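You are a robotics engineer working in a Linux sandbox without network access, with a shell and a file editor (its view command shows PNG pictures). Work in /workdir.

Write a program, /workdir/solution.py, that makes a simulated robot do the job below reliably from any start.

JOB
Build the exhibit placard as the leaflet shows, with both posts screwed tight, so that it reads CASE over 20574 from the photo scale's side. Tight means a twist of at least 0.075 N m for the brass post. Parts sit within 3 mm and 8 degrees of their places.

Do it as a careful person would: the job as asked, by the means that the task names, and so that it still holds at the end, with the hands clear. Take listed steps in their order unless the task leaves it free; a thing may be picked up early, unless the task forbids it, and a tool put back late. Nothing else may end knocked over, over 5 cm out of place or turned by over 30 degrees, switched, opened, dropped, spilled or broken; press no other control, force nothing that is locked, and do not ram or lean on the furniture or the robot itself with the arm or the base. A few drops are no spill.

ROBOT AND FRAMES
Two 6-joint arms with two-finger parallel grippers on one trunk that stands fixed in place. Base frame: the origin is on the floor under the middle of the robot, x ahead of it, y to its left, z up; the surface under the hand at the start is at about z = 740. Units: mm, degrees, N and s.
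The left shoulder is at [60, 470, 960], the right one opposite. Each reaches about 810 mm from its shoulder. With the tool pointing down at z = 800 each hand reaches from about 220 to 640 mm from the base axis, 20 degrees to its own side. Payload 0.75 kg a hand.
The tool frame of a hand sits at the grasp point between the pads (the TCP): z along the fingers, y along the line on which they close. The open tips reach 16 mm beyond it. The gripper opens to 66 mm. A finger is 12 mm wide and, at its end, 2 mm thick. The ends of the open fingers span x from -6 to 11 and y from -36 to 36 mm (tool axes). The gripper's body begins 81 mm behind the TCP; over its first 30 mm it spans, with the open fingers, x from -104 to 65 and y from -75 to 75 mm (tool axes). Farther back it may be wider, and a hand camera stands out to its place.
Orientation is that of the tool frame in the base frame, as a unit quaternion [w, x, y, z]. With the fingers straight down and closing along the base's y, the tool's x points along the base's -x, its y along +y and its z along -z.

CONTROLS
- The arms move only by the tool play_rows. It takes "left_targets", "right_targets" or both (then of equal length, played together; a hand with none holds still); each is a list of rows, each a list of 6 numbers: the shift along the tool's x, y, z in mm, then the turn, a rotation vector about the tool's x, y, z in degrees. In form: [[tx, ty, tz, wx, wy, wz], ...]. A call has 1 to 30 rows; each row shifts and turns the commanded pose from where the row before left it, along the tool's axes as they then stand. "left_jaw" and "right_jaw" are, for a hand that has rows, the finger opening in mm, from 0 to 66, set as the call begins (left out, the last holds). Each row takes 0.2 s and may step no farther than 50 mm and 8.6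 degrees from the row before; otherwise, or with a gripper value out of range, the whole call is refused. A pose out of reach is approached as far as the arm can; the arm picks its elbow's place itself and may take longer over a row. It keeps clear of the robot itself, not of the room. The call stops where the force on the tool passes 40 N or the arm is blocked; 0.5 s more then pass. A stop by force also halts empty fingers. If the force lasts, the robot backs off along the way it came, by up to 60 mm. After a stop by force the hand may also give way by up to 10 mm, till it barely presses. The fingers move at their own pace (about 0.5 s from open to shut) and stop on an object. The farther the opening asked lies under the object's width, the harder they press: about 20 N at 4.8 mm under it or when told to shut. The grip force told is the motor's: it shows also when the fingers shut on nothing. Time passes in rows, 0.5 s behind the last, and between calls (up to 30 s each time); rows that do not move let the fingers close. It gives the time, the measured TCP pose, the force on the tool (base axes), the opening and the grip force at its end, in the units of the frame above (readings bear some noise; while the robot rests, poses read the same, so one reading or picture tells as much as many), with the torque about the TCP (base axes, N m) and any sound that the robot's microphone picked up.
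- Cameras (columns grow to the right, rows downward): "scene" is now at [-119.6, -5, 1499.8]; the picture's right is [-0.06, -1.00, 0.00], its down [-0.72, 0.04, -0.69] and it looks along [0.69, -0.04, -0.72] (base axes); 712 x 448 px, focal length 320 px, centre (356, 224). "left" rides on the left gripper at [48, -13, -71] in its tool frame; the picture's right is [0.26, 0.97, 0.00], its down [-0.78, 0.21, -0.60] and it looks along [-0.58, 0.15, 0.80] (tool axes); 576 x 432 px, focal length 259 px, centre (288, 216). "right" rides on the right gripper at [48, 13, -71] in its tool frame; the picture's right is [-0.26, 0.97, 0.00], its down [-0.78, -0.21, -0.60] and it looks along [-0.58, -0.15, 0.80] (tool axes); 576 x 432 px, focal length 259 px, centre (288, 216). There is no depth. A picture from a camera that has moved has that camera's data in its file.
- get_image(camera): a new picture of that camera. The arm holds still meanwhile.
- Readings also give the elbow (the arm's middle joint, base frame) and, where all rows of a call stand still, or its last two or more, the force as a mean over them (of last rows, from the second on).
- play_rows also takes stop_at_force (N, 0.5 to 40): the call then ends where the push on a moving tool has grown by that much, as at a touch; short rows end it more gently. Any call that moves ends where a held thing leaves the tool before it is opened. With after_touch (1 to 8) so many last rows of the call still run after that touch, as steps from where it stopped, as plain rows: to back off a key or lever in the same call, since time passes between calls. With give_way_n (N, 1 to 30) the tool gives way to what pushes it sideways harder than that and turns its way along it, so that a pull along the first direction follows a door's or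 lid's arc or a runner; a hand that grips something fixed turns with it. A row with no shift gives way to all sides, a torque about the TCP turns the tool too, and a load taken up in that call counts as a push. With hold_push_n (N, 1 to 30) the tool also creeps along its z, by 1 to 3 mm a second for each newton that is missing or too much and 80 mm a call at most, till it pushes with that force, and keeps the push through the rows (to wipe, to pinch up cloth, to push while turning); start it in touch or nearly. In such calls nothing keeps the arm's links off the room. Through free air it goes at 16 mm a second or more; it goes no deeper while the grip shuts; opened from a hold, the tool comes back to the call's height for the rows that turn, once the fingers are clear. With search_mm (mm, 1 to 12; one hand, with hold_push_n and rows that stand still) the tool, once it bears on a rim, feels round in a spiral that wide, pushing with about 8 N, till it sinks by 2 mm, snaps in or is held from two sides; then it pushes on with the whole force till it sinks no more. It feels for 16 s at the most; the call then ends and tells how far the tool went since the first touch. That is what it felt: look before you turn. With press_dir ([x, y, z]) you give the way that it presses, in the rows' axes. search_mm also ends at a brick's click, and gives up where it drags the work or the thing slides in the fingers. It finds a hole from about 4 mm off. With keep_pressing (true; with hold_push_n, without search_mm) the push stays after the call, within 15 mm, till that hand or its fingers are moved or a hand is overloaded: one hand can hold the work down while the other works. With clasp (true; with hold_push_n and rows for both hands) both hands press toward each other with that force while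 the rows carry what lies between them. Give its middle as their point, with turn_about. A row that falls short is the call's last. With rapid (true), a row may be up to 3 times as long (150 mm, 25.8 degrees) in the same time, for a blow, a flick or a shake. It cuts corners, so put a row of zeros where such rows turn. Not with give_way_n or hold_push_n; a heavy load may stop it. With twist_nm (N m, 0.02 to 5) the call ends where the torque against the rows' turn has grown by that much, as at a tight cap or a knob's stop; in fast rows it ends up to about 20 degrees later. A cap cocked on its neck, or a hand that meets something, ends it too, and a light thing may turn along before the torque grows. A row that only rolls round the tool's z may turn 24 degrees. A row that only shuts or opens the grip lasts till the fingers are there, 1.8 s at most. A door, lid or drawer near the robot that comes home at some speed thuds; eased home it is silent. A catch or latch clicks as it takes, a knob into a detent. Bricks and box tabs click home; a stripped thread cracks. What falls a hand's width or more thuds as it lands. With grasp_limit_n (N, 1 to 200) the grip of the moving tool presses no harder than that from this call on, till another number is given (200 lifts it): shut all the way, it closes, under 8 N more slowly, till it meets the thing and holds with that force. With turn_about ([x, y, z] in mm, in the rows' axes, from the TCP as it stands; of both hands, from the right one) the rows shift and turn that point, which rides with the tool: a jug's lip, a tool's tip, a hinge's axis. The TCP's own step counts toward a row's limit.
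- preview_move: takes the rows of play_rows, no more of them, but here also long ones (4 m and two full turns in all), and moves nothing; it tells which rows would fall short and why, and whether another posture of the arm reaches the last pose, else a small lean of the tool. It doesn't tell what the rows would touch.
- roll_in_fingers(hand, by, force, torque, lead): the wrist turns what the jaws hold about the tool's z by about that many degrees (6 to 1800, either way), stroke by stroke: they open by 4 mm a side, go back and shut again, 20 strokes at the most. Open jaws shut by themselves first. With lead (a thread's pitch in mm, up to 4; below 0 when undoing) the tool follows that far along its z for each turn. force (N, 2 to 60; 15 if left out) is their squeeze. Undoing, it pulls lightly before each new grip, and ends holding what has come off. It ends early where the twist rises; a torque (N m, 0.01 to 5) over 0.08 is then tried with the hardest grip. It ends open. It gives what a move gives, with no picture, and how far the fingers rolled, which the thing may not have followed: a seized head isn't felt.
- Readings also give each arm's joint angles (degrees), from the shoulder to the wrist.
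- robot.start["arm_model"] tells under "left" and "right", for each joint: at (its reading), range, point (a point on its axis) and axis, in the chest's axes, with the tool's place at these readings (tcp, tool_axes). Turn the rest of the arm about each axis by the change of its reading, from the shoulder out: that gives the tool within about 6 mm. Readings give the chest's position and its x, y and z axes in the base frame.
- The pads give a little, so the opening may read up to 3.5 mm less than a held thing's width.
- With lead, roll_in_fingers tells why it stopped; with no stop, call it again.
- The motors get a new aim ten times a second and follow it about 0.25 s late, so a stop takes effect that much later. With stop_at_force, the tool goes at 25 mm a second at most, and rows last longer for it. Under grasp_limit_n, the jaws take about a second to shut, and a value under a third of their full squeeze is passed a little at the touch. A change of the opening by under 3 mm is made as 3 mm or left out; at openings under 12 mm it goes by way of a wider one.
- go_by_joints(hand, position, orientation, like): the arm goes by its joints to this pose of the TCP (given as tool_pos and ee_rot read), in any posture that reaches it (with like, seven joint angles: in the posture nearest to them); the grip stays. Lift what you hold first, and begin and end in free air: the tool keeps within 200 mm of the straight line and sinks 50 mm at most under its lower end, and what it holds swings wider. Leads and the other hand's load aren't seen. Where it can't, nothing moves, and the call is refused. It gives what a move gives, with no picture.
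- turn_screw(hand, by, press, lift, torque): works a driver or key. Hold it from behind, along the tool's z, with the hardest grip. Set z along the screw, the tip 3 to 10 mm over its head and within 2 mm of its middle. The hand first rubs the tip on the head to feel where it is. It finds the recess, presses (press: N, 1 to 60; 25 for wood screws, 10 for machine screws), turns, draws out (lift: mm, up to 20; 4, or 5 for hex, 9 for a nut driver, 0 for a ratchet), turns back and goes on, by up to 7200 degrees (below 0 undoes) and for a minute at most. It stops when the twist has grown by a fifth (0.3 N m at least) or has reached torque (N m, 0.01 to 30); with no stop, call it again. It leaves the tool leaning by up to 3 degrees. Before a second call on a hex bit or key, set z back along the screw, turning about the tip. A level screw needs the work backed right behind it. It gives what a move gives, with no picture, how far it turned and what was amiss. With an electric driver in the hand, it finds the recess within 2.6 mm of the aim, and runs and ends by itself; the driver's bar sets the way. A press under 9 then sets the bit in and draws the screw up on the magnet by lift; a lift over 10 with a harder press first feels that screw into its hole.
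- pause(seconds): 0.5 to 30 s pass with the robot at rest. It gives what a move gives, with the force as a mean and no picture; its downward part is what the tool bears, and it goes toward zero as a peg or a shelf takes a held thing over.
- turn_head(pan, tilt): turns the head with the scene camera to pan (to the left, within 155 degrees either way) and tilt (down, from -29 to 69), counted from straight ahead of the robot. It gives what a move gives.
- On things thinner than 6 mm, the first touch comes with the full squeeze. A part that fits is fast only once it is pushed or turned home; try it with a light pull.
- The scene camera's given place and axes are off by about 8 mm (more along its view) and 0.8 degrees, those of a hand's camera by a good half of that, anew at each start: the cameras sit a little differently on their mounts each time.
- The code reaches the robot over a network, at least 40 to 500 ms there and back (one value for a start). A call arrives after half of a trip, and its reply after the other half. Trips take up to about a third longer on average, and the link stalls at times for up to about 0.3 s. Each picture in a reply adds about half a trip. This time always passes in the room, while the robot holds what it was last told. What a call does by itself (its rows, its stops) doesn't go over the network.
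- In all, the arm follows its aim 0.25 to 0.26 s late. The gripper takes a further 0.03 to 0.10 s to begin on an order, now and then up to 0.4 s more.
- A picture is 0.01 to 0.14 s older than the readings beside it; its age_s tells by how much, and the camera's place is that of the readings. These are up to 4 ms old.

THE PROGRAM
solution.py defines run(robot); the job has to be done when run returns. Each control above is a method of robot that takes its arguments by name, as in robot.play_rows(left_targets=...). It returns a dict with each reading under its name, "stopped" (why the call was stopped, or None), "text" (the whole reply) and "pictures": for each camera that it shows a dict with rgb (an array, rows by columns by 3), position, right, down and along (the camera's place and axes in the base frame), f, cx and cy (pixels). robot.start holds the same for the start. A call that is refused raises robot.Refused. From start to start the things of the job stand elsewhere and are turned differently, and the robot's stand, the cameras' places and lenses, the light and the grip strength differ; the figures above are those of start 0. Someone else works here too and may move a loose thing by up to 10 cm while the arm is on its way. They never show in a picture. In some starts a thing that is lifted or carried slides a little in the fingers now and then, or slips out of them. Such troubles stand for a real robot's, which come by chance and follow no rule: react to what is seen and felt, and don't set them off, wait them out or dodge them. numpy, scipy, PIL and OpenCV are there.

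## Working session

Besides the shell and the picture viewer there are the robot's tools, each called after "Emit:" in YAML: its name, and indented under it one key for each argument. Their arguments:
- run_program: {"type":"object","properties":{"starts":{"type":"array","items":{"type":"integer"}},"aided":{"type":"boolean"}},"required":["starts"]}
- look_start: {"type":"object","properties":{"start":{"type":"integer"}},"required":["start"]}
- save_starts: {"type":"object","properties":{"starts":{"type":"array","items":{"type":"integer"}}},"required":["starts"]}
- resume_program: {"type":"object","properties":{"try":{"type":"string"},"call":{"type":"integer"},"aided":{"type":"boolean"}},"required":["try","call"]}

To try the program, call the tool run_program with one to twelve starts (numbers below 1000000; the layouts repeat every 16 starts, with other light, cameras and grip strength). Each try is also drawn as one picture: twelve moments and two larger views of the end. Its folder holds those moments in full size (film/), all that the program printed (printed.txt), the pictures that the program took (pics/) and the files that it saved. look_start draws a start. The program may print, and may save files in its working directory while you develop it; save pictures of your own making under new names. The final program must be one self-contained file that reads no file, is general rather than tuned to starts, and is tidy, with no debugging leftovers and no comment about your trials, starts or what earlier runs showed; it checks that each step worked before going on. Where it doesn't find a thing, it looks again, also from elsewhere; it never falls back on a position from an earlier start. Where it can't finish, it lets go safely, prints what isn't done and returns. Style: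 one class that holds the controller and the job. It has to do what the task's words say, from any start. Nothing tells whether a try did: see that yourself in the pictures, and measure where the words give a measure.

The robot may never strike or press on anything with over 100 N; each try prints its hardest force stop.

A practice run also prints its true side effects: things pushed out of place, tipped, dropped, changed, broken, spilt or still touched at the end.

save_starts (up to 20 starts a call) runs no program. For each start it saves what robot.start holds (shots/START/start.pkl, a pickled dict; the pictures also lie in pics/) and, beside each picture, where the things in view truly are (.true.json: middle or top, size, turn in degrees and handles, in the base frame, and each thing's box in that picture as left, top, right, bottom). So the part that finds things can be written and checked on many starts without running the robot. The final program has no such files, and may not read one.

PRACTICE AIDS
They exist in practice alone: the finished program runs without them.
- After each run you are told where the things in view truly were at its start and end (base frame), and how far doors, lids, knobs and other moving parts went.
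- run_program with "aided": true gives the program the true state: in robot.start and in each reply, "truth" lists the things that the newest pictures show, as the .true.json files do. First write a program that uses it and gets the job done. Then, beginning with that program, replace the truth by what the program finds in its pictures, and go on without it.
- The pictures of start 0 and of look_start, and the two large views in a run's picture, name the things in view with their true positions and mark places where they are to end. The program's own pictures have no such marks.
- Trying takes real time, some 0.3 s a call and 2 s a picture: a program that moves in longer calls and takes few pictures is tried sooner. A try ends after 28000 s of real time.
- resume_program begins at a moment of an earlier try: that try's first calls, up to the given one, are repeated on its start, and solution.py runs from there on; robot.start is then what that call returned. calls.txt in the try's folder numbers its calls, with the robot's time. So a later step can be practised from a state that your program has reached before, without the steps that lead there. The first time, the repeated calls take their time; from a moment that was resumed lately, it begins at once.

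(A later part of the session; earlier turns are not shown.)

```bash
cd /workdir && cat src/d_state.py
```

```text
# ---------------------------------------------------------------- the controller and the job

Setback = RuntimeError


class PlacardBuilder:
    """Keeps one joint estimate of the arms, cameras and parts, and builds the placard with it."""

    def __init__(self, robot):
        self.robot, self.reading = robot, robot.start
        self.rng = np.random.default_rng(0)
        self.cover = np.zeros((0, 0))
        self.links, self.arms = [], {}
        self.stand, self.unseen, self.kits, self.area, self.upset = boxes(), boxes(), KITS, WORK_AREA, False
        self.scene = self.new_link(np.eye(4), [5, 5, 9, .6, .6, .6])
        for hand in HANDS:
            shoulder = shift(*np.round(self.reading["chest position"]) + [60, 470 * SIDE[hand], 0])
            tool = self.read_tool(hand)
            given = inv(tool) @ self.given_camera(self.reading["pictures"][hand])
            self.arms[hand] = Record(
                hand=hand, shoulder=shoulder, command=tool, synced=False, held=None, misses=[],
                q=inverse(inv(shoulder) @ tool), trim=np.zeros(6), way=np.zeros(6), gap=OPEN, force=np.zeros(3),
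                stand=self.new_link(shift(z=-4) @ shoulder, [4, 4, 4, .6, .6, .6]),
                zero=self.new_link(np.zeros(6), [.8, .8, .8, 2.6, 2.2, 2.2]),
                play=self.new_link(np.eye(4), [.8, .8, .8, .25, .25, .25]),
                mount=self.new_link(given, [3.5, 3.5, 7, .45, .45, .45]))
        self.parts = [Record(kind=kind, shape=SHAPES[kind], parent=None, link=self.new_link(np.eye(4), np.zeros(6)),
                             found=False, measured=False, placed=False, astray=False, marks=0, looks=0,
                             failures=0, turned=0, twist=0)
                      for kind in SHAPES for _ in range(COUNTS.get(kind, 1))]
        self.base = self.parts[0]

    # ------------------------------------------------------------ the estimate

    def new_link(self, value, sigmas):
        """Adds six unknowns to the estimate: a pose, or the zero errors of an arm's joints."""
        first = len(self.cover)
        link = Record(value=value, slot=slice(first, first + 6), sigmas=np.array(sigmas, float))
        self.cover = np.pad(self.cover, (0, 6))
        self.cover[link.slot, link.slot] = np.diag(link.sigmas ** 2)
        self.links.append(link)
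        return link

    def loosen(self, link, sigmas, keep=1.):
        """Makes a link less certain; `keep` is the share of its old error that remains."""
        self.cover[link.slot] *= keep
        self.cover[:, link.slot] *= keep
        self.cover[link.slot, link.slot] += np.diag(np.square(sigmas)) if np.ndim(sigmas) == 1 else sigmas

    def through(self, start, link):
        """Extends a pose, with its slopes in the unknowns, by one link."""
        T, slopes = start[0] @ link.value, start[1].copy()
        slopes[:, link.slot] += adjoint(T)
        return T, slopes

    def locate(self, thing):
        """The world pose of an arm's tool, a part or the world (None), with its slopes."""
        if thing is None:
            return np.eye(4), np.zeros((6, len(self.cover)))
        if not hasattr(thing, "hand"):
            return self.through(self.locate(thing.parent), thing.link)
        stand, slopes = self.through(self.locate(None), thing.stand)
        q = thing.q + thing.zero.value
        tool = stand @ forward(q)
        slopes[:, thing.zero.slot] = adjoint(tool) @ joint_slopes(q)
        return self.through((tool, slopes), thing.play)

    def where(self, thing):
        return self.locate(thing)[0]

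    def camera(self, view):
        if view.arm:
            return self.through(self.locate(view.arm), view.arm.mount)
        return self.through((view.given, self.locate(None)[1]), self.scene)

    @staticmethod
    def relative(frame, thing):
        """A located thing's pose from a located frame, with the slopes of a twist of the thing."""
        return inv(frame[0]) @ thing[0], adjoint(inv(thing[0])) @ (thing[1] - frame[1])

    def learn(self, slopes, weight, pull, floor):
        """Takes in a measured twist, given by its normal equations, with `floor` as its least covariance."""
        spread = self.cover @ slopes.T
        gain = spread @ np.linalg.inv(np.eye(6) + weight @ (slopes @ spread + floor))
        change = gain @ pull
        self.cover -= gain @ weight @ spread.T
        self.cover = (self.cover + self.cover.T) / 2
        for link in self.links:
            step = change[link.slot]
            link.value = link.value + step if link.value.ndim == 1 else link.value @ twist(step)

    def attach(self, part, parent, T, sigmas):
        """From now on the part rides with `parent`, at about T from it."""
        part.parent, part.link.value = parent, T
        self.loosen(part.link, sigmas, keep=0)

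    def levelled(self, part, sigmas):
        """The covariance of a part for errors given in the world's axes."""
        carry = np.kron(np.eye(2), self.where(part)[:3, :3].T) * sigmas
        return carry @ carry.T

    def stand_at(self, part, T, sigmas):
        """From now on the part stands by itself, at about T."""
        self.attach(part, None, T, np.zeros(6))
        self.loosen(part.link, self.levelled(part, sigmas))

    def reframe(self, part, T):
        """Moves a part's frame by a turn that leaves its outline the same."""
        carry, slot = adjoint(inv(T)), part.link.slot
        self.cover[slot] = carry @ self.cover[slot]
        self.cover[:, slot] = self.cover[:, slot] @ carry.T
        part.link.value = part.link.value @ T

    def every(self, kind):
        return [part for part in self.parts if part.kind == kind]

    # ------------------------------------------------------------ readings

    def read_tool(self, hand):
        w, x, y, z = self.reading[hand + "_ee_rot"]
        return pose(Rotation.from_quat([x, y, z, w]).as_matrix(), self.reading[hand + "_tool_pos"])

    @staticmethod
    def given_camera(picture):
        axes = np.array([picture["right"], picture["down"], picture["along"]]).T
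        return pose(Rotation.from_matrix(axes).as_matrix(), picture["position"])

    def read_joints(self, arm):
        """The joint angles that fit both the rounded joint readings and the tool reading."""
        flip = -SIDE[arm.hand]
        q = np.delete(self.reading[arm.hand + "_joint angles"], 2) * [flip, 1, 1, flip, 1, flip]
        slopes, miss = joint_slopes(q), untwist(inv(arm.shoulder @ forward(q)) @ self.read_tool(arm.hand))
        return q + np.linalg.solve(slopes.T @ slopes + 2.5 * np.eye(6), slopes.T @ miss)

    def note_joints(self, arm):
        """Takes in the readings. What was known of the joints' play fades as they move or take load."""
        q, force = self.read_joints(arm), np.array(self.reading[arm.hand + "_force"])
        keep = np.exp(-norm(q - arm.q) / 40 - max(norm(force - arm.force) - 3, 0) / 80)
        arm.play.value = twist(keep * untwist(arm.play.value))
        self.loosen(arm.play, arm.play.sigmas * np.sqrt(1 - keep ** 2), keep)
        for link in (arm.stand, arm.zero):
            self.loosen(link, link.sigmas * .02 * np.sqrt(1 - keep))
        arm.q, arm.force = q, force

    def call(self, control, **arguments):
        self.reading = getattr(self.robot, control)(**arguments)
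        for hand, arm in self.arms.items():
            self.note_joints(arm)
            arm.gap = self.reading[hand + "_finger_gap"]
        return self.reading

    # ------------------------------------------------------------ seeing

    def picture(self, arm=None):
        """A new picture from that arm's camera, or from the scene camera."""
        name = arm.hand if arm else "scene"
        picture = self.robot.get_image(camera=name)["pictures"][name]
        view = Record(arm=arm, image=np.asarray(picture["rgb"], np.float32), f=picture["f"], maps={},
                      centre=np.array([picture["cx"], picture["cy"]]) - .5, given=self.given_camera(picture),
                      blur=1.1 if arm else .7)
        view.free = np.pad(np.ones(np.array(view.image.shape[:2]) - 8, bool), 4)
        if arm:
            view.inside = view.free.copy()
            view.free &= finger_mask(view, arm.mount.value, arm.gap)
            arm.view = view
        return view

    def arm_solid(self, arm):
        """Boxes round an arm's gripper and forearm as it stands."""
        elbow = arm.stand.value @ link_frames(arm.q + arm.zero.value)[2]
        return joined([moved(self.where(arm), gripper_boxes(arm.hand, arm.gap)), moved(elbow, FOREARM_BOX)])

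    def part_solids(self, but=()):
        return joined(moved(self.where(part), part.shape.solid) for part in self.parts
                      if part.found and not any(part is other for other in but))

    def screened(self, view, part, eyes, points):
        """For each eye, which points of a part lie behind another part or the other arm."""
        holder = [other for other in self.parts if other.found and (other is part.parent or other.kind == "block")]
        screens = joined([self.part_solids(but=[part] + holder)]
                         + [self.arm_solid(arm) for arm in self.arms.values() if arm is not view.arm])
        seat = joined([moved(self.where(other), other.shape.solid) for other in holder if other is not part]
                      + [self.stand])
        return [hidden(eye, points, screens, 1.5) | hidden(eye, points, seat, -.3) for eye in eyes]

    def match(self, view, T, edges, cover):
        """The best fit of edges that are expected at T from the camera, or None."""
        points, _, normals, shown = project(view, T, edges)
        if shown.sum() < 12:
            return None
        slopes = edge_slopes(view, T, points[shown], normals[shown])
        doubt = np.sqrt(np.percentile(np.einsum("ni,ij,nj->n", slopes, cover, slopes), 85))
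        fits = [fit_edges(view, T, edges, cover, np.zeros(6), (6, 4, 3, 2))]
        if doubt > 2 or not fits[0] or fits[0].share < .7:
            starts = search(view, T, edges, cover, self.rng, 3000 if doubt > 8 else 800)
            fits += [fit_edges(view, T, edges, cover, start, (4, 3, 2, 2)) for start in starts[[0, 3, 9]]]
        fits = [fit for fit in fits if fit and fit.count >= 12]
        most = max([fit.count for fit in fits], default=1)
        return max(fits, key=lambda fit: fit.share + .3 * fit.count / most - .004 * fit.surprise, default=None)

    def open_edges(self, view, part, T):
        """Those edges of a part at T that nothing hides from a camera."""
        edges = part.shape.edges
        return edges[~self.screened(view, part, [self.camera(view)[0][:3, 3]], apply(T, edges[:, :3]))[0]]

    def track(self, view, part, need=.55, stray=None, within=None):
        """Measures a part in a picture. True if it is there, False if not, None if out of sight.

        `stray` is the covariance of a sudden shift that the part may have had since it was last seen,
        and `within` that of where it lies in this picture, if that is known.
        """
        T, slopes = self.relative(self.camera(view), self.locate(part))
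        edges = self.open_edges(view, part, self.where(part))
        if project(view, T, edges)[3].sum() < 20:
            return None
        sight = np.r_[inv(T)[:3, 3], 0, 0, 0] * part.shape.depth_doubt
        nod = np.r_[0, 0, 0, unit(np.cross(Z, sight[:3]))] * (5 if part.kind == "post" else 0)
        floor = (np.diag([.15, .15, .15, .1, .1, .1]) ** 2 * max(1, norm(T[:3, 3]) / 200) ** 2
                 + np.outer(sight, sight) + np.outer(nod, nod))
        cover = floor + (slopes @ self.cover @ slopes.T if within is None else within)
        fit = self.match(view, T, edges, cover)
        if fit and (fit.share < need or fit.surprise > 45):
            fit = None
        if stray is not None and (not fit or fit.share < .9):
            wide = self.match(view, T, edges, cover + stray)
            if wide and wide.count >= 34 and wide.share > (fit.share + .07 + 3 / wide.count if fit else need + .15):
                self.loosen(part.link, stray)
                fit = wide
        if fit:
            # The hand that holds the title sees it end on, and can't tell how it lies lengthwise.
            blind = 20 * bool(view.arm and view.arm is part.parent and part.kind == "title")
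            self.learn(slopes, fit.weight, fit.pull, floor + np.diag([blind, 0, 0, 0, 0, 0]) ** 2)
            if part.kind in TILES and view.arm:
                self.read_marks(view, part, T @ twist(fit.change))
            part.measured |= bool(view.arm and within is None and fit.share > .72 and fit.count > .3 * len(part.shape.edges))
        return bool(fit)

    def relocate(self, view, part, need=.5):
        """Tracks a part that may have been nudged."""
        return self.track(view, part, need, self.levelled(part, NUDGED))

    def lengthwise(self, view, part, shifts):
        """How well a long part fits a picture at some shifts along its length, in which its sides look alike."""
        back, leeway = inv(self.camera(view)[0]), np.diag([3, 1, 1, 1, .5, .5]) ** 2
        return np.array([fit_score(view, back @ T, self.open_edges(view, part, T), leeway)
                         for T in self.where(part) @ shift(shifts)])

    def has_slid(self, view, part):
        """Whether a long part fits a picture better farther along its length."""
        if part.kind not in BARS and part is not self.base:
            return False
        shifts = np.arange(-112, 113, 4)
        scores = self.lengthwise(view, part, shifts)
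        return scores[abs(shifts) > 10].max() > max(scores[abs(shifts) < 10].max(), 0) + 12

    def find_fingers(self, arm):
        """Finds the camera's true place on the gripper from the outline of the fingers."""
        view = self.picture(arm)
        view.free = view.inside
        T, slopes = self.relative(self.camera(view), self.locate(arm))
        fit = self.match(view, T, finger_edges(arm.gap), slopes @ self.cover @ slopes.T + .01 * np.eye(6))
        found = fit is not None and fit.share > .7
        if found:
            self.learn(slopes, fit.weight, fit.pull, .05 ** 2 * np.eye(6))
        return found

    def workable(self, points):
        return ((points[:, :2] > self.area[0]) & (points[:, :2] < self.area[1])).all(1)

    def discover(self, view, open_pixels, shape, rests, tumbled=False, count=16000):
        """The pose at which a picture best bears out a shape on pixels of its colour, and how well it does.

        The shape lies on the table in one of the rests, or if `tumbled` askew on or against other things.
        """
        camera, draw = self.camera(view)[0], self.rng
        standing = joined([DESK] + [moved(self.where(part), part.shape.solid) for part in self.parts
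                                    if part.found and part.parent is None and part.kind != "block"])
        frames, halves = shape.solid
        boxed = np.arange(40) % len(frames)
        inner = frames[boxed] @ shift(*(draw.permuted(np.linspace([-.85] * 3, .85, 40), axis=0) * halves[boxed]).T)
        inner, edges, length = inner[:, :3, 3], some_edges(shape.edges, draw), abs(inner[:, 0, 3]).max()

        def colour_merit(poses):
            filled = look_up(open_pixels, pixels(view, apply(inv(camera) @ poses, inner))).mean(1)
            filled *= self.workable(poses[:, :3, 3])
            k = filled > .2
            filled[k] *= ((clearance(poses[k, None] @ frames, halves, standing, 0.) > -6)
                          & ~hidden(camera[:3, 3], apply(poses[k], inner.mean(0)) + 12 * Z, joined([standing, self.kits])))
            return np.minimum(filled / shape.fill, .8 + .2 * filled)

        rays = (np.argwhere(open_pixels)[:, ::-1] - view.centre) / view.f @ camera[:3, :2].T + camera[:3, 2]
        rays /= np.minimum(rays[:, 2:], -.05)
        rays = rays[self.workable(camera[:3, 3] + rays * (TABLE + 30 - camera[2, 3]))]
        if len(rays) < 12:
            return None, 0
        poses = turn(Z, draw.uniform(0, 360, count)) @ draw.choice(rests, count)
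        if tumbled:
            lean = turn(Z, draw.uniform(0, 360, count)) @ turn(X, draw.uniform(0, 1, count) ** 2 * 50)
            poses = shift(z=draw.uniform(0, 1, count) ** 2 * 90) @ lean @ poses
        shown = (poses @ shift(*draw.choice(inner, count).T))[:, :3, 3]
        spots = camera[:3, 3] + draw.choice(rays, count) * (TABLE + shown[:, 2:] - camera[2, 3])
        poses = shift(*(spots - shown).T[:2], TABLE) @ poses
        poses = poses[colour_merit(poses) > .45][:2500, None]
        if not len(poses):
            return None, 0
        rounds = ((9, 1, 100), (7, 1, 50), (7, .7, 30), (5, .5, 16), (5, .4, 8), (3, .25, 4))
        for spread, scatter, kept in [*np.repeat(rounds, 1 + 2 * tumbled, 0), (3, 0, 1)]:
            flat = poses.reshape(-1, 4, 4)
            merit = (edge_support(view, inv(camera) @ flat, edges, int(spread)) * colour_merit(flat)).reshape(len(poses), -1)
            best = poses[np.arange(len(poses)), merit.argmax(1)][np.argsort(-merit.max(1))[:int(kept)], None]
            size = (len(best), max(12, 400 // int(kept)))
            x, y, spin, slide, near, pitch, roll = draw.normal(size=(7, *size)) * draw.uniform(.1, 1, size) * scatter
            spin = spin * 600 / (norm(halves).max() + 10) + 180 * (draw.random(size) < .15)
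            middle = apply(best, inner.mean(0))
            jolt = shift(7 * x, 7 * y) @ turn(Z, spin)
            if tumbled:
                nearer = unit(camera[:3, 3] - middle) * near[..., None] * 15
                jolt = pose(place=nearer) @ jolt @ turn(X, 12 * roll) @ turn(Y, 12 * pitch)
            jolted = pose(place=middle) @ jolt @ pose(place=-middle) @ best
            poses = np.concatenate([best, jolted @ shift(slide * length * .7 * (shape is not BARE_POST))], 1)
        return best[0, 0], merit.max()

    def best_guess(self, view, open_pixels, missing):
        """Where a picture shows one of some like parts, or a pair of them: shape, pose and whether tumbled."""
        kind = missing[0].kind
        usual, loose = (POST_PAIR if kind == "post" and missing[1:] else SHAPES[kind],
                        BARE_POST if kind == "post" else SHAPES[kind])
        ways = [(usual, usual.rests[:1], False), (loose, loose.rests[1:], False), (loose, loose.rests, True)]
        ways = ways[:1 if not self.upset or len(loose.rests) == 1 else 3 if view.arm else 2]
        poses, merits = zip(*[self.discover(view, open_pixels, *way) for way in ways])
        best = np.argmax(np.array(merits) - [0, .03, .09][:len(ways)])
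        return ways[best][0], poses[best] if merits[best] > .45 else None, ways[best][2]

    def find_missing(self, view):
        """Looks in a picture for the parts whose places aren't known."""
        back = inv(self.camera(view)[0])
        spots = pixels(view, apply(back, np.stack(grid(*np.linspace(*self.area, 40).T, [TABLE]), -1)))
        spots = spots[look_up(view.free, spots)]
        for kind, usual in SHAPES.items() if len(spots) > 20 else ():
            missing = [part for part in self.every(kind) if not part.found]
            if not missing or view.arm and kind in SCENERY:
                continue
            # What fell may lie on the base or the block; otherwise just the things of a like colour are left out.
            known = [moved(self.where(other), other.shape.solid) for other in self.parts if other.found and (
                other.kind not in ("base", "block") if self.upset and view.arm
                else other.shape.edges[0, 12] == usual.edges[0, 12])]
            taken = joined(known + [self.arm_solid(arm) for arm in self.arms.values() if arm is not view.arm])
            open_pixels = coloured(view, usual.colour, np.median(look_up(view.image, spots), 0))
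            open_pixels &= view.free & ~shadow(view, moved(back, taken))
            for _ in range(len(missing) + 2):
                shape, T, tumbled = self.best_guess(view, open_pixels, missing)
                if T is None:
                    break
                for part, x in zip(missing, (-PAIR, PAIR) if shape is POST_PAIR else [0]):
                    part.shape = usual if shape is POST_PAIR else shape
                    self.adopt(view, part, T @ shift(x), tumbled)
                missing = [part for part in missing if not part.found]
                if not missing:
                    break
                open_pixels &= ~shadow(view, moved(back @ T, shape.solid))

    def adopt(self, view, part, T, tumbled):
        """Takes a discovered pose as a part's, if the part's edges fit there."""
        block, eye = self.every("block")[0], self.camera(view)[0][:3, 3]
        on_block = block.found and (abs(apply(inv(self.where(block)), T[:3, 3])[:2]) < (85, 75)).all()
        if part.kind in TILES and on_block and not tumbled:
            T = shift(*(eye - T[:3, 3]) * (7 if tilt(T) < 30 else 16) / (eye[2] - T[2, 3])) @ T
        lean = 20 if tumbled else 2 if part.kind == "post" else .1
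        height = 20 if tumbled else 1.5 if on_block else .2
        part.measured, part.marks, part.looks, part.astray = False, 0, int(bool(view.arm)), self.upset
        self.stand_at(part, T, [30, 30, height, lean, lean, 15])
        sight = np.r_[apply(inv(T), eye), 0, 0, 0] * .05
        within = self.levelled(part, [4, 4, 2, 1, 1, 4]) + tumbled * (np.outer(sight, sight) + 12 * np.eye(6))
        part.found = bool(self.track(view, part, .7 if view.arm else .5, within=within))
        if part is self.base and part.found and not self.upset:
            self.kits, self.area = moved(shift(y=T[1, 3]), KITS), WORK_AREA + [0, T[1, 3]]

    def weigh_bar(self, view, bar):
        """Adds what a bar's slots, sockets or squares tell of which way up it lies, and rights its frame."""
        centre, back = bar.shape.solid[0][0], inv(self.camera(view)[0])
        flip = centre @ turn(X, 180) @ inv(centre)
        for sign, T in ((1, self.where(bar)), (-1, self.where(bar) @ flip)):
            edges = self.open_edges(view, bar, T)
            bar.marks += sign * fit_score(view, back @ T, edges[edges[:, 12] == DARK], np.diag([3, 1, 1, 1, .5, .5]) ** 2)
        if bar.marks < 0:
            self.reframe(bar, flip)
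            bar.marks = -bar.marks

    def read_marks(self, view, tile, T):
        """Adds what a picture tells of a tile's glyph, for each way round that the tile may be."""
        glyphs, eye = TEXT[tile.kind], self.camera(view)[0][:3, 3]
        tile.marks = tile.marks + np.zeros((len(glyphs), len(FLIPS)))
        across, down = np.meshgrid(np.arange(-15.5, 16) / 24, np.arange(-15.5, 16) / 24)
        for (k, flip), (middle, right, up, size) in itertools.product(enumerate(FLIPS), MARKS):
            points = apply(T @ flip, middle + size * (across[..., None] * right - down[..., None] * up))
            core, sight = points[5:27:3, 5:27:3].reshape(-1, 3), apply(T @ flip, middle)
            facing = -unit(sight) @ (T @ flip)[:3, :3] @ np.cross(right, up)
            weight = min((facing * size * view.f / norm(sight) - 7) / 10, 1)
            if weight <= 0 or facing < .2 or not look_up(view.free, pixels(view, core)).all():
                continue
            if self.screened(view, tile, [eye], apply(self.camera(view)[0], core))[0].any():
                continue
            grey = np.log(sample(view.image, pixels(view, points))[..., :2].mean(-1) + 10)
            likeness = np.array([cv2.matchTemplate(grey, glyph_image(glyph), cv2.TM_CCOEFF_NORMED).max()
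                                 for glyph in glyphs])
            contrast = np.ptp(np.percentile(grey[5:-5, 7:-7], (8, 92)))
            if likeness.max() > .55 and contrast > .3:
                tile.marks[:, k] += weight * (likeness - .45)
            elif contrast < .5:
                tile.marks[:, k] -= .4 * weight

    def read_row(self, kind):
        """Gives each tile of a kind its place in the text, the flip that rights it, and how sure those are."""
        tiles = self.every(kind)
        marks = np.array([tile.marks + np.zeros((len(tiles), len(FLIPS))) for tile in tiles])
        marks[[not tile.astray for tile in tiles], :, 2:] = -9
        orders = np.array(list(itertools.permutations(range(len(tiles)))))
        totals = marks.max(2)[np.arange(len(tiles)), orders].sum(1)
        for i, (tile, place) in enumerate(zip(tiles, orders[totals.argmax()])):
            second, first = np.sort(marks[i, place])[-2:]
            tile.place, tile.flip = place, marks[i, place].argmax()
            tile.sureness = min(first - second, totals.max() - totals[orders[:, i] != place].max(), first + .1)
        return sorted(tiles, key=lambda tile: tile.place)
```

```bash
cd /workdir && cat src/e_motion.py src/f_travel.py src/f_u_survey.py
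```

```text
    # ------------------------------------------------------------ moving

    def joints_for(self, arm, T):
        """The joint readings at which the tool truly stands at T."""
        return inverse(inv(arm.stand.value) @ T @ inv(arm.play.value)) - arm.zero.value

    def tool_at(self, arm, q):
        return arm.stand.value @ forward(q + arm.zero.value) @ arm.play.value

    def command(self, arm, targets, jaw=None, **options):
        """Plays commanded poses as rows. True if the arm went through with them."""
        rows, last = [], arm.command
        for target in targets:
            step = untwist(inv(last) @ target)
            count = int(max(norm(step[:3]) / 48, norm(step[3:]) / 8.3)) + 1
            for following in between(last, target, np.arange(1, count + 1) / count):
                rows.append(untwist(inv(last) @ following).tolist())
                last = following
        if jaw is not None:
            options[arm.hand + "_jaw"] = float(jaw)
        for chunk in np.array_split(rows, (len(rows) + 29) // 30):
            reply = self.call("play_rows", **{arm.hand + "_targets": chunk.tolist()}, **options)
            if reply["stopped"] or "out of reach" in reply["text"]:
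                arm.command, arm.way, arm.synced = self.read_tool(arm.hand), np.zeros(6), False
                return False
        arm.command = last
        return True

    def sync(self, arm):
        """Makes the robot's command known, by a short move up. The tool must be in free air."""
        if arm.synced:
            return
        T = self.within_reach(arm, shift(z=10) @ self.read_tool(arm.hand))
        x, y, z, w = Rotation.from_matrix(T[:3, :3]).as_quat()
        try:
            self.call("go_by_joints", hand=arm.hand, position=T[:3, 3].tolist(), orientation=[w, x, y, z],
                      like=self.reading[arm.hand + "_joint angles"])
        except self.robot.Refused:
            return
        arm.synced, arm.trim = not self.reading["stopped"], np.zeros(6)
        arm.command = T if arm.synced else self.read_tool(arm.hand)

    def follow(self, arm, path, jaw=None, rest=1, free=True, **options):
        """Leads the joints through the readings in `path`, making up for their sag and friction."""
        targets, last = [], arm.q
        for q in path:
            moves = abs(q - last) > [.03, .08, .1, .15, .15, .15]
            arm.way, last = np.where(moves, np.sign(q - last), arm.way), np.where(moves, q, last)
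            sag, friction = joint_give(q)
            targets.append(arm.shoulder @ forward(last + arm.way * friction - sag - arm.trim))
        done = self.command(arm, targets + targets[-1:] * rest, jaw, **options)
        if done and free:
            arm.trim = np.clip(arm.trim + (arm.q - last) * [.9, .9, .9, .6, .6, .8], -TRIM_LIMIT, TRIM_LIMIT)
        return done

    def line(self, arm, T, step=12., **options):
        """Moves the tool straight to T."""
        now = self.where(arm)
        change = untwist(inv(now) @ T)
        count = int(max(norm(change[:3]) / step, norm(change[3:]) * 4 / step)) + 1
        return self.follow(arm, self.joints_for(arm, between(now, T, np.arange(1, count + 1) / count)), **options)

    def settle(self, arm, T, point=PAD, within=.5, tries=4):
        """Corrects the tool till a point of it lies where T would have it. Gives what is left."""
        for remaining in range(tries, -1, -1):
            error = inv(T) @ self.where(arm)
            miss = T[:3, :3] @ (apply(error, point) - point)
            left = max(norm(miss * [1, 1, .4]), norm(untwist(error)[3:]) * 1.2)
            if left < within or not remaining:
                return left
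            self.line(arm, T)

    def set_jaw(self, arm, gap, rows=3):
        self.command(arm, [arm.command] * rows, gap)

    def relax(self, arm):
        """Takes the lead out of the command, so that the arm neither presses nor creeps."""
        arm.way = np.zeros(6)
        self.follow(arm, [arm.q], free=False)

    # ------------------------------------------------------------ free ways

    def obstacles(self, arms, but=()):
        """The room, the given arms and all parts but some, as boxes."""
        return joined([ROOM, self.kits, self.stand, self.unseen, self.part_solids(but), *map(self.arm_solid, arms)])

    def room(self, arm, q, gap, solid=None, enough=40.):
        """The arm's clearance for each of the joint readings q: from the solid, or loaded from all."""
        links = link_frames(q + arm.zero.value)
        tools = (arm.stand.value @ links[-1] @ arm.play.value)[:, None]
        own = [moved(tools, gripper_boxes(arm.hand, gap)), moved(arm.stand.value @ links[2][:, None], FOREARM_BOX)]
        if solid is None:
            solid = self.obstacles([self.other(arm)], [arm.held])
            own += [moved(tools @ arm.held.link.value, arm.held.shape.solid)] if arm.held else []
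        frames, halves = zip(*own)
        return clearance(np.concatenate(frames, 1), np.vstack(halves), solid, enough)

    def other(self, arm):
        return self.arms[OTHER[arm.hand]]

    def within_reach(self, arm, T, limit=594.):
        """The pose T, drawn toward the shoulder if the arm would be stretched there."""
        wrist = T[:3, 3] - WRIST * T[:3, 2] - arm.stand.value[:3, 3]
        excess = norm(wrist[:2]) - np.sqrt(max(limit ** 2 - wrist[2] ** 2, 0))
        return shift(*-unit(wrist[:2]) * max(excess, 0)) @ T

    @staticmethod
    def eased(corners, pace=1.):
        """Joint readings, one for each row, that start and stop gently at each corner."""
        path = []
        for a, b in zip(corners, corners[1:]):
            step = untwist(inv(forward(a)) @ forward(b))
            size = max(norm(step[:3]) / 26, norm(step[3:]) / 5, abs(b - a).max() / 5.5) / pace
            if size > .02:
                count = int(size) + 2
                path.append(a + np.outer(1 - np.cos(np.arange(1, count + 1) * np.pi / count), b - a) / 2)
        return np.vstack(path) if path else corners[-1][None]

    def travel(self, arm, T, jaw=None, pace=1.):
        """Takes the tool to T on a way that keeps clear of everything known."""
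        self.sync(arm)
        gap = max(arm.gap, jaw or 0)
        ends = arm.q, self.joints_for(arm, T)
        near = self.room(arm, np.array(ends), gap)

        def raised(q, height, back=0.):
            tool = shift(z=height) @ self.tool_at(arm, q)
            inward = unit(arm.stand.value[:2, 3] - tool[:2, 3])
            q = self.joints_for(arm, self.within_reach(arm, shift(*inward * back) @ tool))
            return np.clip(q, *JOINT_RANGE)

        lifts = ((0, 0), (45, 0), (90, 0), (150, 0), (210, 0), (90, 90), (180, 120), (270, 120))
        options = sorted(itertools.product(lifts, repeat=2), key=lambda pair: np.sum(pair))
        best = None
        for first, last in options:
            corners = [ends[0], raised(ends[0], *first) if first[0] else ends[0],
                       raised(ends[1], *last) if last[0] else ends[1], ends[1]]
            path = self.eased(corners, .8)
            places = self.tool_at(arm, np.vstack([ends[0], path]))[:, :3, 3]
            gone = np.cumsum(norm(np.diff(places, axis=0)))
            wanted = np.minimum(np.minimum(near[0] + .15 * gone, near[1] + .15 * (gone[-1] - gone)) - 2, 26)
            spare = (self.room(arm, path, gap, enough=28.) - wanted).min()
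            if best is None or spare > best[0]:
                best = spare, corners
            if spare >= 0:
                break
        if best[0] < -18:
            raise Setback("no free way for the %s arm" % arm.hand)
        if not self.follow(arm, self.eased(best[1], pace), jaw, rest=2):
            raise Setback("the %s arm was stopped on its way" % arm.hand)

    def park(self, arm):
        """Draws an arm back to its own side, out of the other's way and the scene camera's view."""
        rest = shift(300, 520 * SIDE[arm.hand], 1030) @ DOWN
        if norm(self.where(arm)[:3, 3] - rest[:3, 3]) > 60:
            self.travel(arm, rest, None if arm.held else OPEN)

    # ------------------------------------------------------------ looking

    def viewpoint(self, arm, point, parts, distance, elevation, sides, width, count=900):
        """A tool pose from which that arm's camera sees most of the parts round a point, and its merit."""
        draw = self.rng.uniform
        aim = turn(X, -draw(8, 24, count)) @ turn(Y, draw(-12, 12, count))
        cameras = (shift(*point) @ turn(Z, self.rng.choice(sides, count) + draw(-width, width, count))
                   @ turn(Y, 90 - draw(*elevation, count)) @ shift(z=draw(*distance, count)) @ DOWN
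                   @ turn(Z, draw(-180, 180, count)) @ aim)
        tools = cameras @ inv(arm.mount.value)
        q = self.joints_for(arm, tools)
        effort = abs(q - arm.q) @ [.012, .012, .012, .006, .008, .005] + np.maximum(tilt(tools @ DOWN) - 45, 0) / 30
        fit = np.flatnonzero(joint_room(q) > 4)
        fit = fit[np.argsort(effort[fit])[:120]]
        fit = fit[self.room(arm, q[fit], OPEN, enough=26.) > 24][:36]
        lens = Record(f=arm.view.f, centre=arm.view.centre, free=arm.view.inside, arm=arm)
        lens.free = cv2.erode((finger_mask(lens, arm.mount.value, OPEN) & lens.free).astype(np.uint8),
                              np.ones((21, 21), np.uint8)) > 0
        merit = -effort[fit]
        for part in parts:
            T = self.where(part)
            few = part.shape.edges[self.rng.permutation(len(part.shape.edges))[:160]]
            covered = self.screened(lens, part, cameras[fit, :3, 3], apply(T, few[:, :3]))
            for i, camera in enumerate(cameras[fit]):
                points, _, normals, shown = project(lens, inv(camera) @ T, few)
                shown &= ~covered[i]
                slopes = edge_slopes(lens, inv(camera) @ T, points[shown], normals[shown]) * [1, 1, 1, .7, .7, .7]
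                merit[i] += np.linalg.slogdet(np.eye(6) + slopes.T @ slopes / 8)[1] / 2 + 2 * shown.mean()
        return (tools[fit[merit.argmax()]], merit.max()) if len(fit) else (None, -np.inf)

    def look(self, point, parts, distance, elevation=(35, 85), sides=(0,), width=180, arms=None):
        """Takes a picture of the parts with the best placed empty hand, from near the given sides if it can."""
        arms = arms or [arm for arm in self.arms.values() if not arm.held]
        for more in range(4):
            ranges = np.multiply(distance, (1, 1 + .4 * more)), np.add(elevation, (-4 * more, 8 * more)).clip(15, 88)
            choices = [(*self.viewpoint(arm, point, parts, *ranges, sides, width + 35 * more), arm) for arm in arms]
            T, _, arm = max(choices, key=lambda choice: choice[1], default=[None] * 3)
            if T is not None:
                if not any(part is self.other(arm).held for part in parts):
                    self.park(self.other(arm))
                self.travel(arm, T, OPEN)
                return self.picture(arm)
        return None

    # ------------------------------------------------------------ finding the parts

    def calibrate(self):
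        """Shows each hand camera its own fingers against the wall."""
        for arm in self.arms.values():
            self.park(arm)
        for arm in self.arms.values():
            self.travel(arm, shift(480, 430 * SIDE[arm.hand], 1130) @ turn(Y, -75) @ DOWN)
            for gap in (66, 46, 26):
                self.set_jaw(arm, gap)
                self.find_fingers(arm)
        self.call("turn_head", pan=0, tilt=50)

    def middle(self, part):
        return (self.where(part) @ part.shape.solid[0][0])[:3, 3]

    def measure_base(self):
        """Looks at the base with each empty hand, which also shows how that arm's readings err."""
        seen = False
        for arm in self.arms.values():
            for distance, x in () if arm.held else (((280, 340), 0), ((240, 280), -90 * SIDE[arm.hand])):
                view = self.look(apply(self.where(self.base), [x, 0, 20]), [self.base], distance, (50, 85), arms=[arm])
                seen |= bool(view and self.track(view, self.base))
        self.base.found = self.base.measured = seen

    def inspect(self, part):
        """Looks at a part from nearby, and at one that has been astray from both sides. One that isn't there is missing."""
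        T, rough = self.where(part), part.astray and not part.measured and not part.looks
        facing = T[:3, 1] if tilt(T) < 45 or tilt(T) > 135 else T[:3, 2]
        sides = np.arctan2(facing[1], facing[0]) / RAD + np.array([0, 180])
        if part.kind == "post":
            angles = {"elevation": (35, 60)}
        elif (part.astray or part.kind in TILES and part.measured) and not rough:
            angles = {"elevation": (28, 50), "sides": sides[[part.looks % 2]], "width": 40}
        else:
            angles = {"elevation": (40, 65), "sides": sides, "width": 50} if part.kind in TILES else {}
        part.looks += 1
        view = self.look(self.middle(part), [part], np.add(part.shape.nearness, 50 * rough), **angles)
        if view is None:
            return
        if not part.measured:
            self.loosen(part.link, self.levelled(part, NUDGED * (.22 if part.kind == "post" and not part.astray else 1)))
        seen = (self.relocate if part.measured else self.track)(view, part, .85 if rough else .6)
        part.found = bool(seen) or seen is None and not rough
        if part.found and part.astray and part.kind in BARS:
            self.weigh_bar(view, part)
        self.take_in(view, but=part)

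    def take_in(self, view, but=None):
        """Measures what else lies near a hand camera, and looks there for what is missing."""
        eye = self.camera(view)[0][:3, 3]
        for part in self.parts:
            wanted = part.found and part is not but and part.parent is None and part.kind not in SCENERY
            if wanted and norm(self.middle(part) - eye) < 300 and (part.measured or part.kind != "scale"):
                self.track(view, part, .75)
        self.find_missing(view)

    def note_parts(self):
        """Rights the tiles' frames by their glyphs, and puts the stand under the two stored posts."""
        for tile in self.read_row("number") + self.read_row("letter"):
            if tile.flip and not tile.placed:
                self.reframe(tile, FLIPS[tile.flip])
                tile.marks, tile.flip = tile.marks[:, np.arange(len(FLIPS)) ^ tile.flip], 0
        feet = [self.where(post)[:2, 3] for post in self.every("post")
                if post.found and post.shape is not BARE_POST and (post.measured or not self.upset)]
        if len(feet) == 2 and norm(feet[0] - feet[1]) < 80:
            angle = np.arctan2(*(feet[0] - feet[1])[::-1]) / RAD
            self.stand = moved(shift(*np.mean(feet, 0), TABLE) @ turn(Z, angle), boxes((-56, 56, -26, 26, 0, 36)))
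        elif feet and not (norm(self.stand[0][:, :2, 3] - feet[0]) < PAIR + 12).any():
            self.stand = moved(shift(*feet[0], TABLE), boxes((-70, 70, -70, 70, 0, 36)))

    def survey(self):
        """Finds every part, measures it from nearby and reads the tiles. What has gone is looked for afresh."""
        for arm in self.arms.values():
            self.park(arm)
        view = self.picture()
        for part in self.parts:
            part.looks = 0
            if part.found and part.parent is None:
                need = .3 if part is self.base and any(not bar.found for bar in self.parts if bar.kind in BARS) else .5
                part.found = self.track(view, part, need) is not False and not self.has_slid(view, part)
        for _ in range(3):
            self.find_missing(view)
        spots = list(np.stack(grid((320, 480, 640), np.linspace(*self.area[:, 1] + (130, -130), 5), [TABLE]), -1))
        spots += [np.r_[self.middle(part)[:2], TABLE] + aside for part in self.parts if self.upset and not part.found
                  for aside in (0, 25 * Y)]
        for _ in range(80):
            self.note_parts()
            parts = [part for part in self.parts if part.kind not in SCENERY and not hasattr(part.parent, "hand")]
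            missing = [part for part in parts if not part.found]
            unsure = [part for part in parts if part.found and part.looks < 3 + part.astray
                      and (not part.measured or part.astray and not part.parent)]
            # The hands stay above whatever may stand where it isn't yet known to.
            height = max([POST + 6 if part.kind == "post" else 52 for part in missing + unsure], default=0)
            self.unseen = boxes((*self.area.T.ravel(), TABLE - 1, TABLE + height))
            if not unsure and not missing:
                unsure = [part for part in parts if part.kind in TILES and part.sureness < .2 and part.looks < 5]
            if self.base.found and not self.base.measured:
                self.measure_base()
            elif unsure:
                hand = min([self.where(arm)[:3, 3] for arm in self.arms.values()], key=lambda place: place[2])
                self.inspect(min(unsure, key=lambda part: (part.kind != "post", norm(self.middle(part) - hand))))
            elif missing and spots:
                spot = spots.pop(norm(np.array(spots) - self.middle(missing[0])).argmin())
                view = self.look(spot, [], (230, 290), (55, 85))
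                if view:
                    self.take_in(view)
            else:
                break
        self.unseen = boxes()
        if missing:
            raise Setback("the %s can't be found" % missing[0].kind)
```

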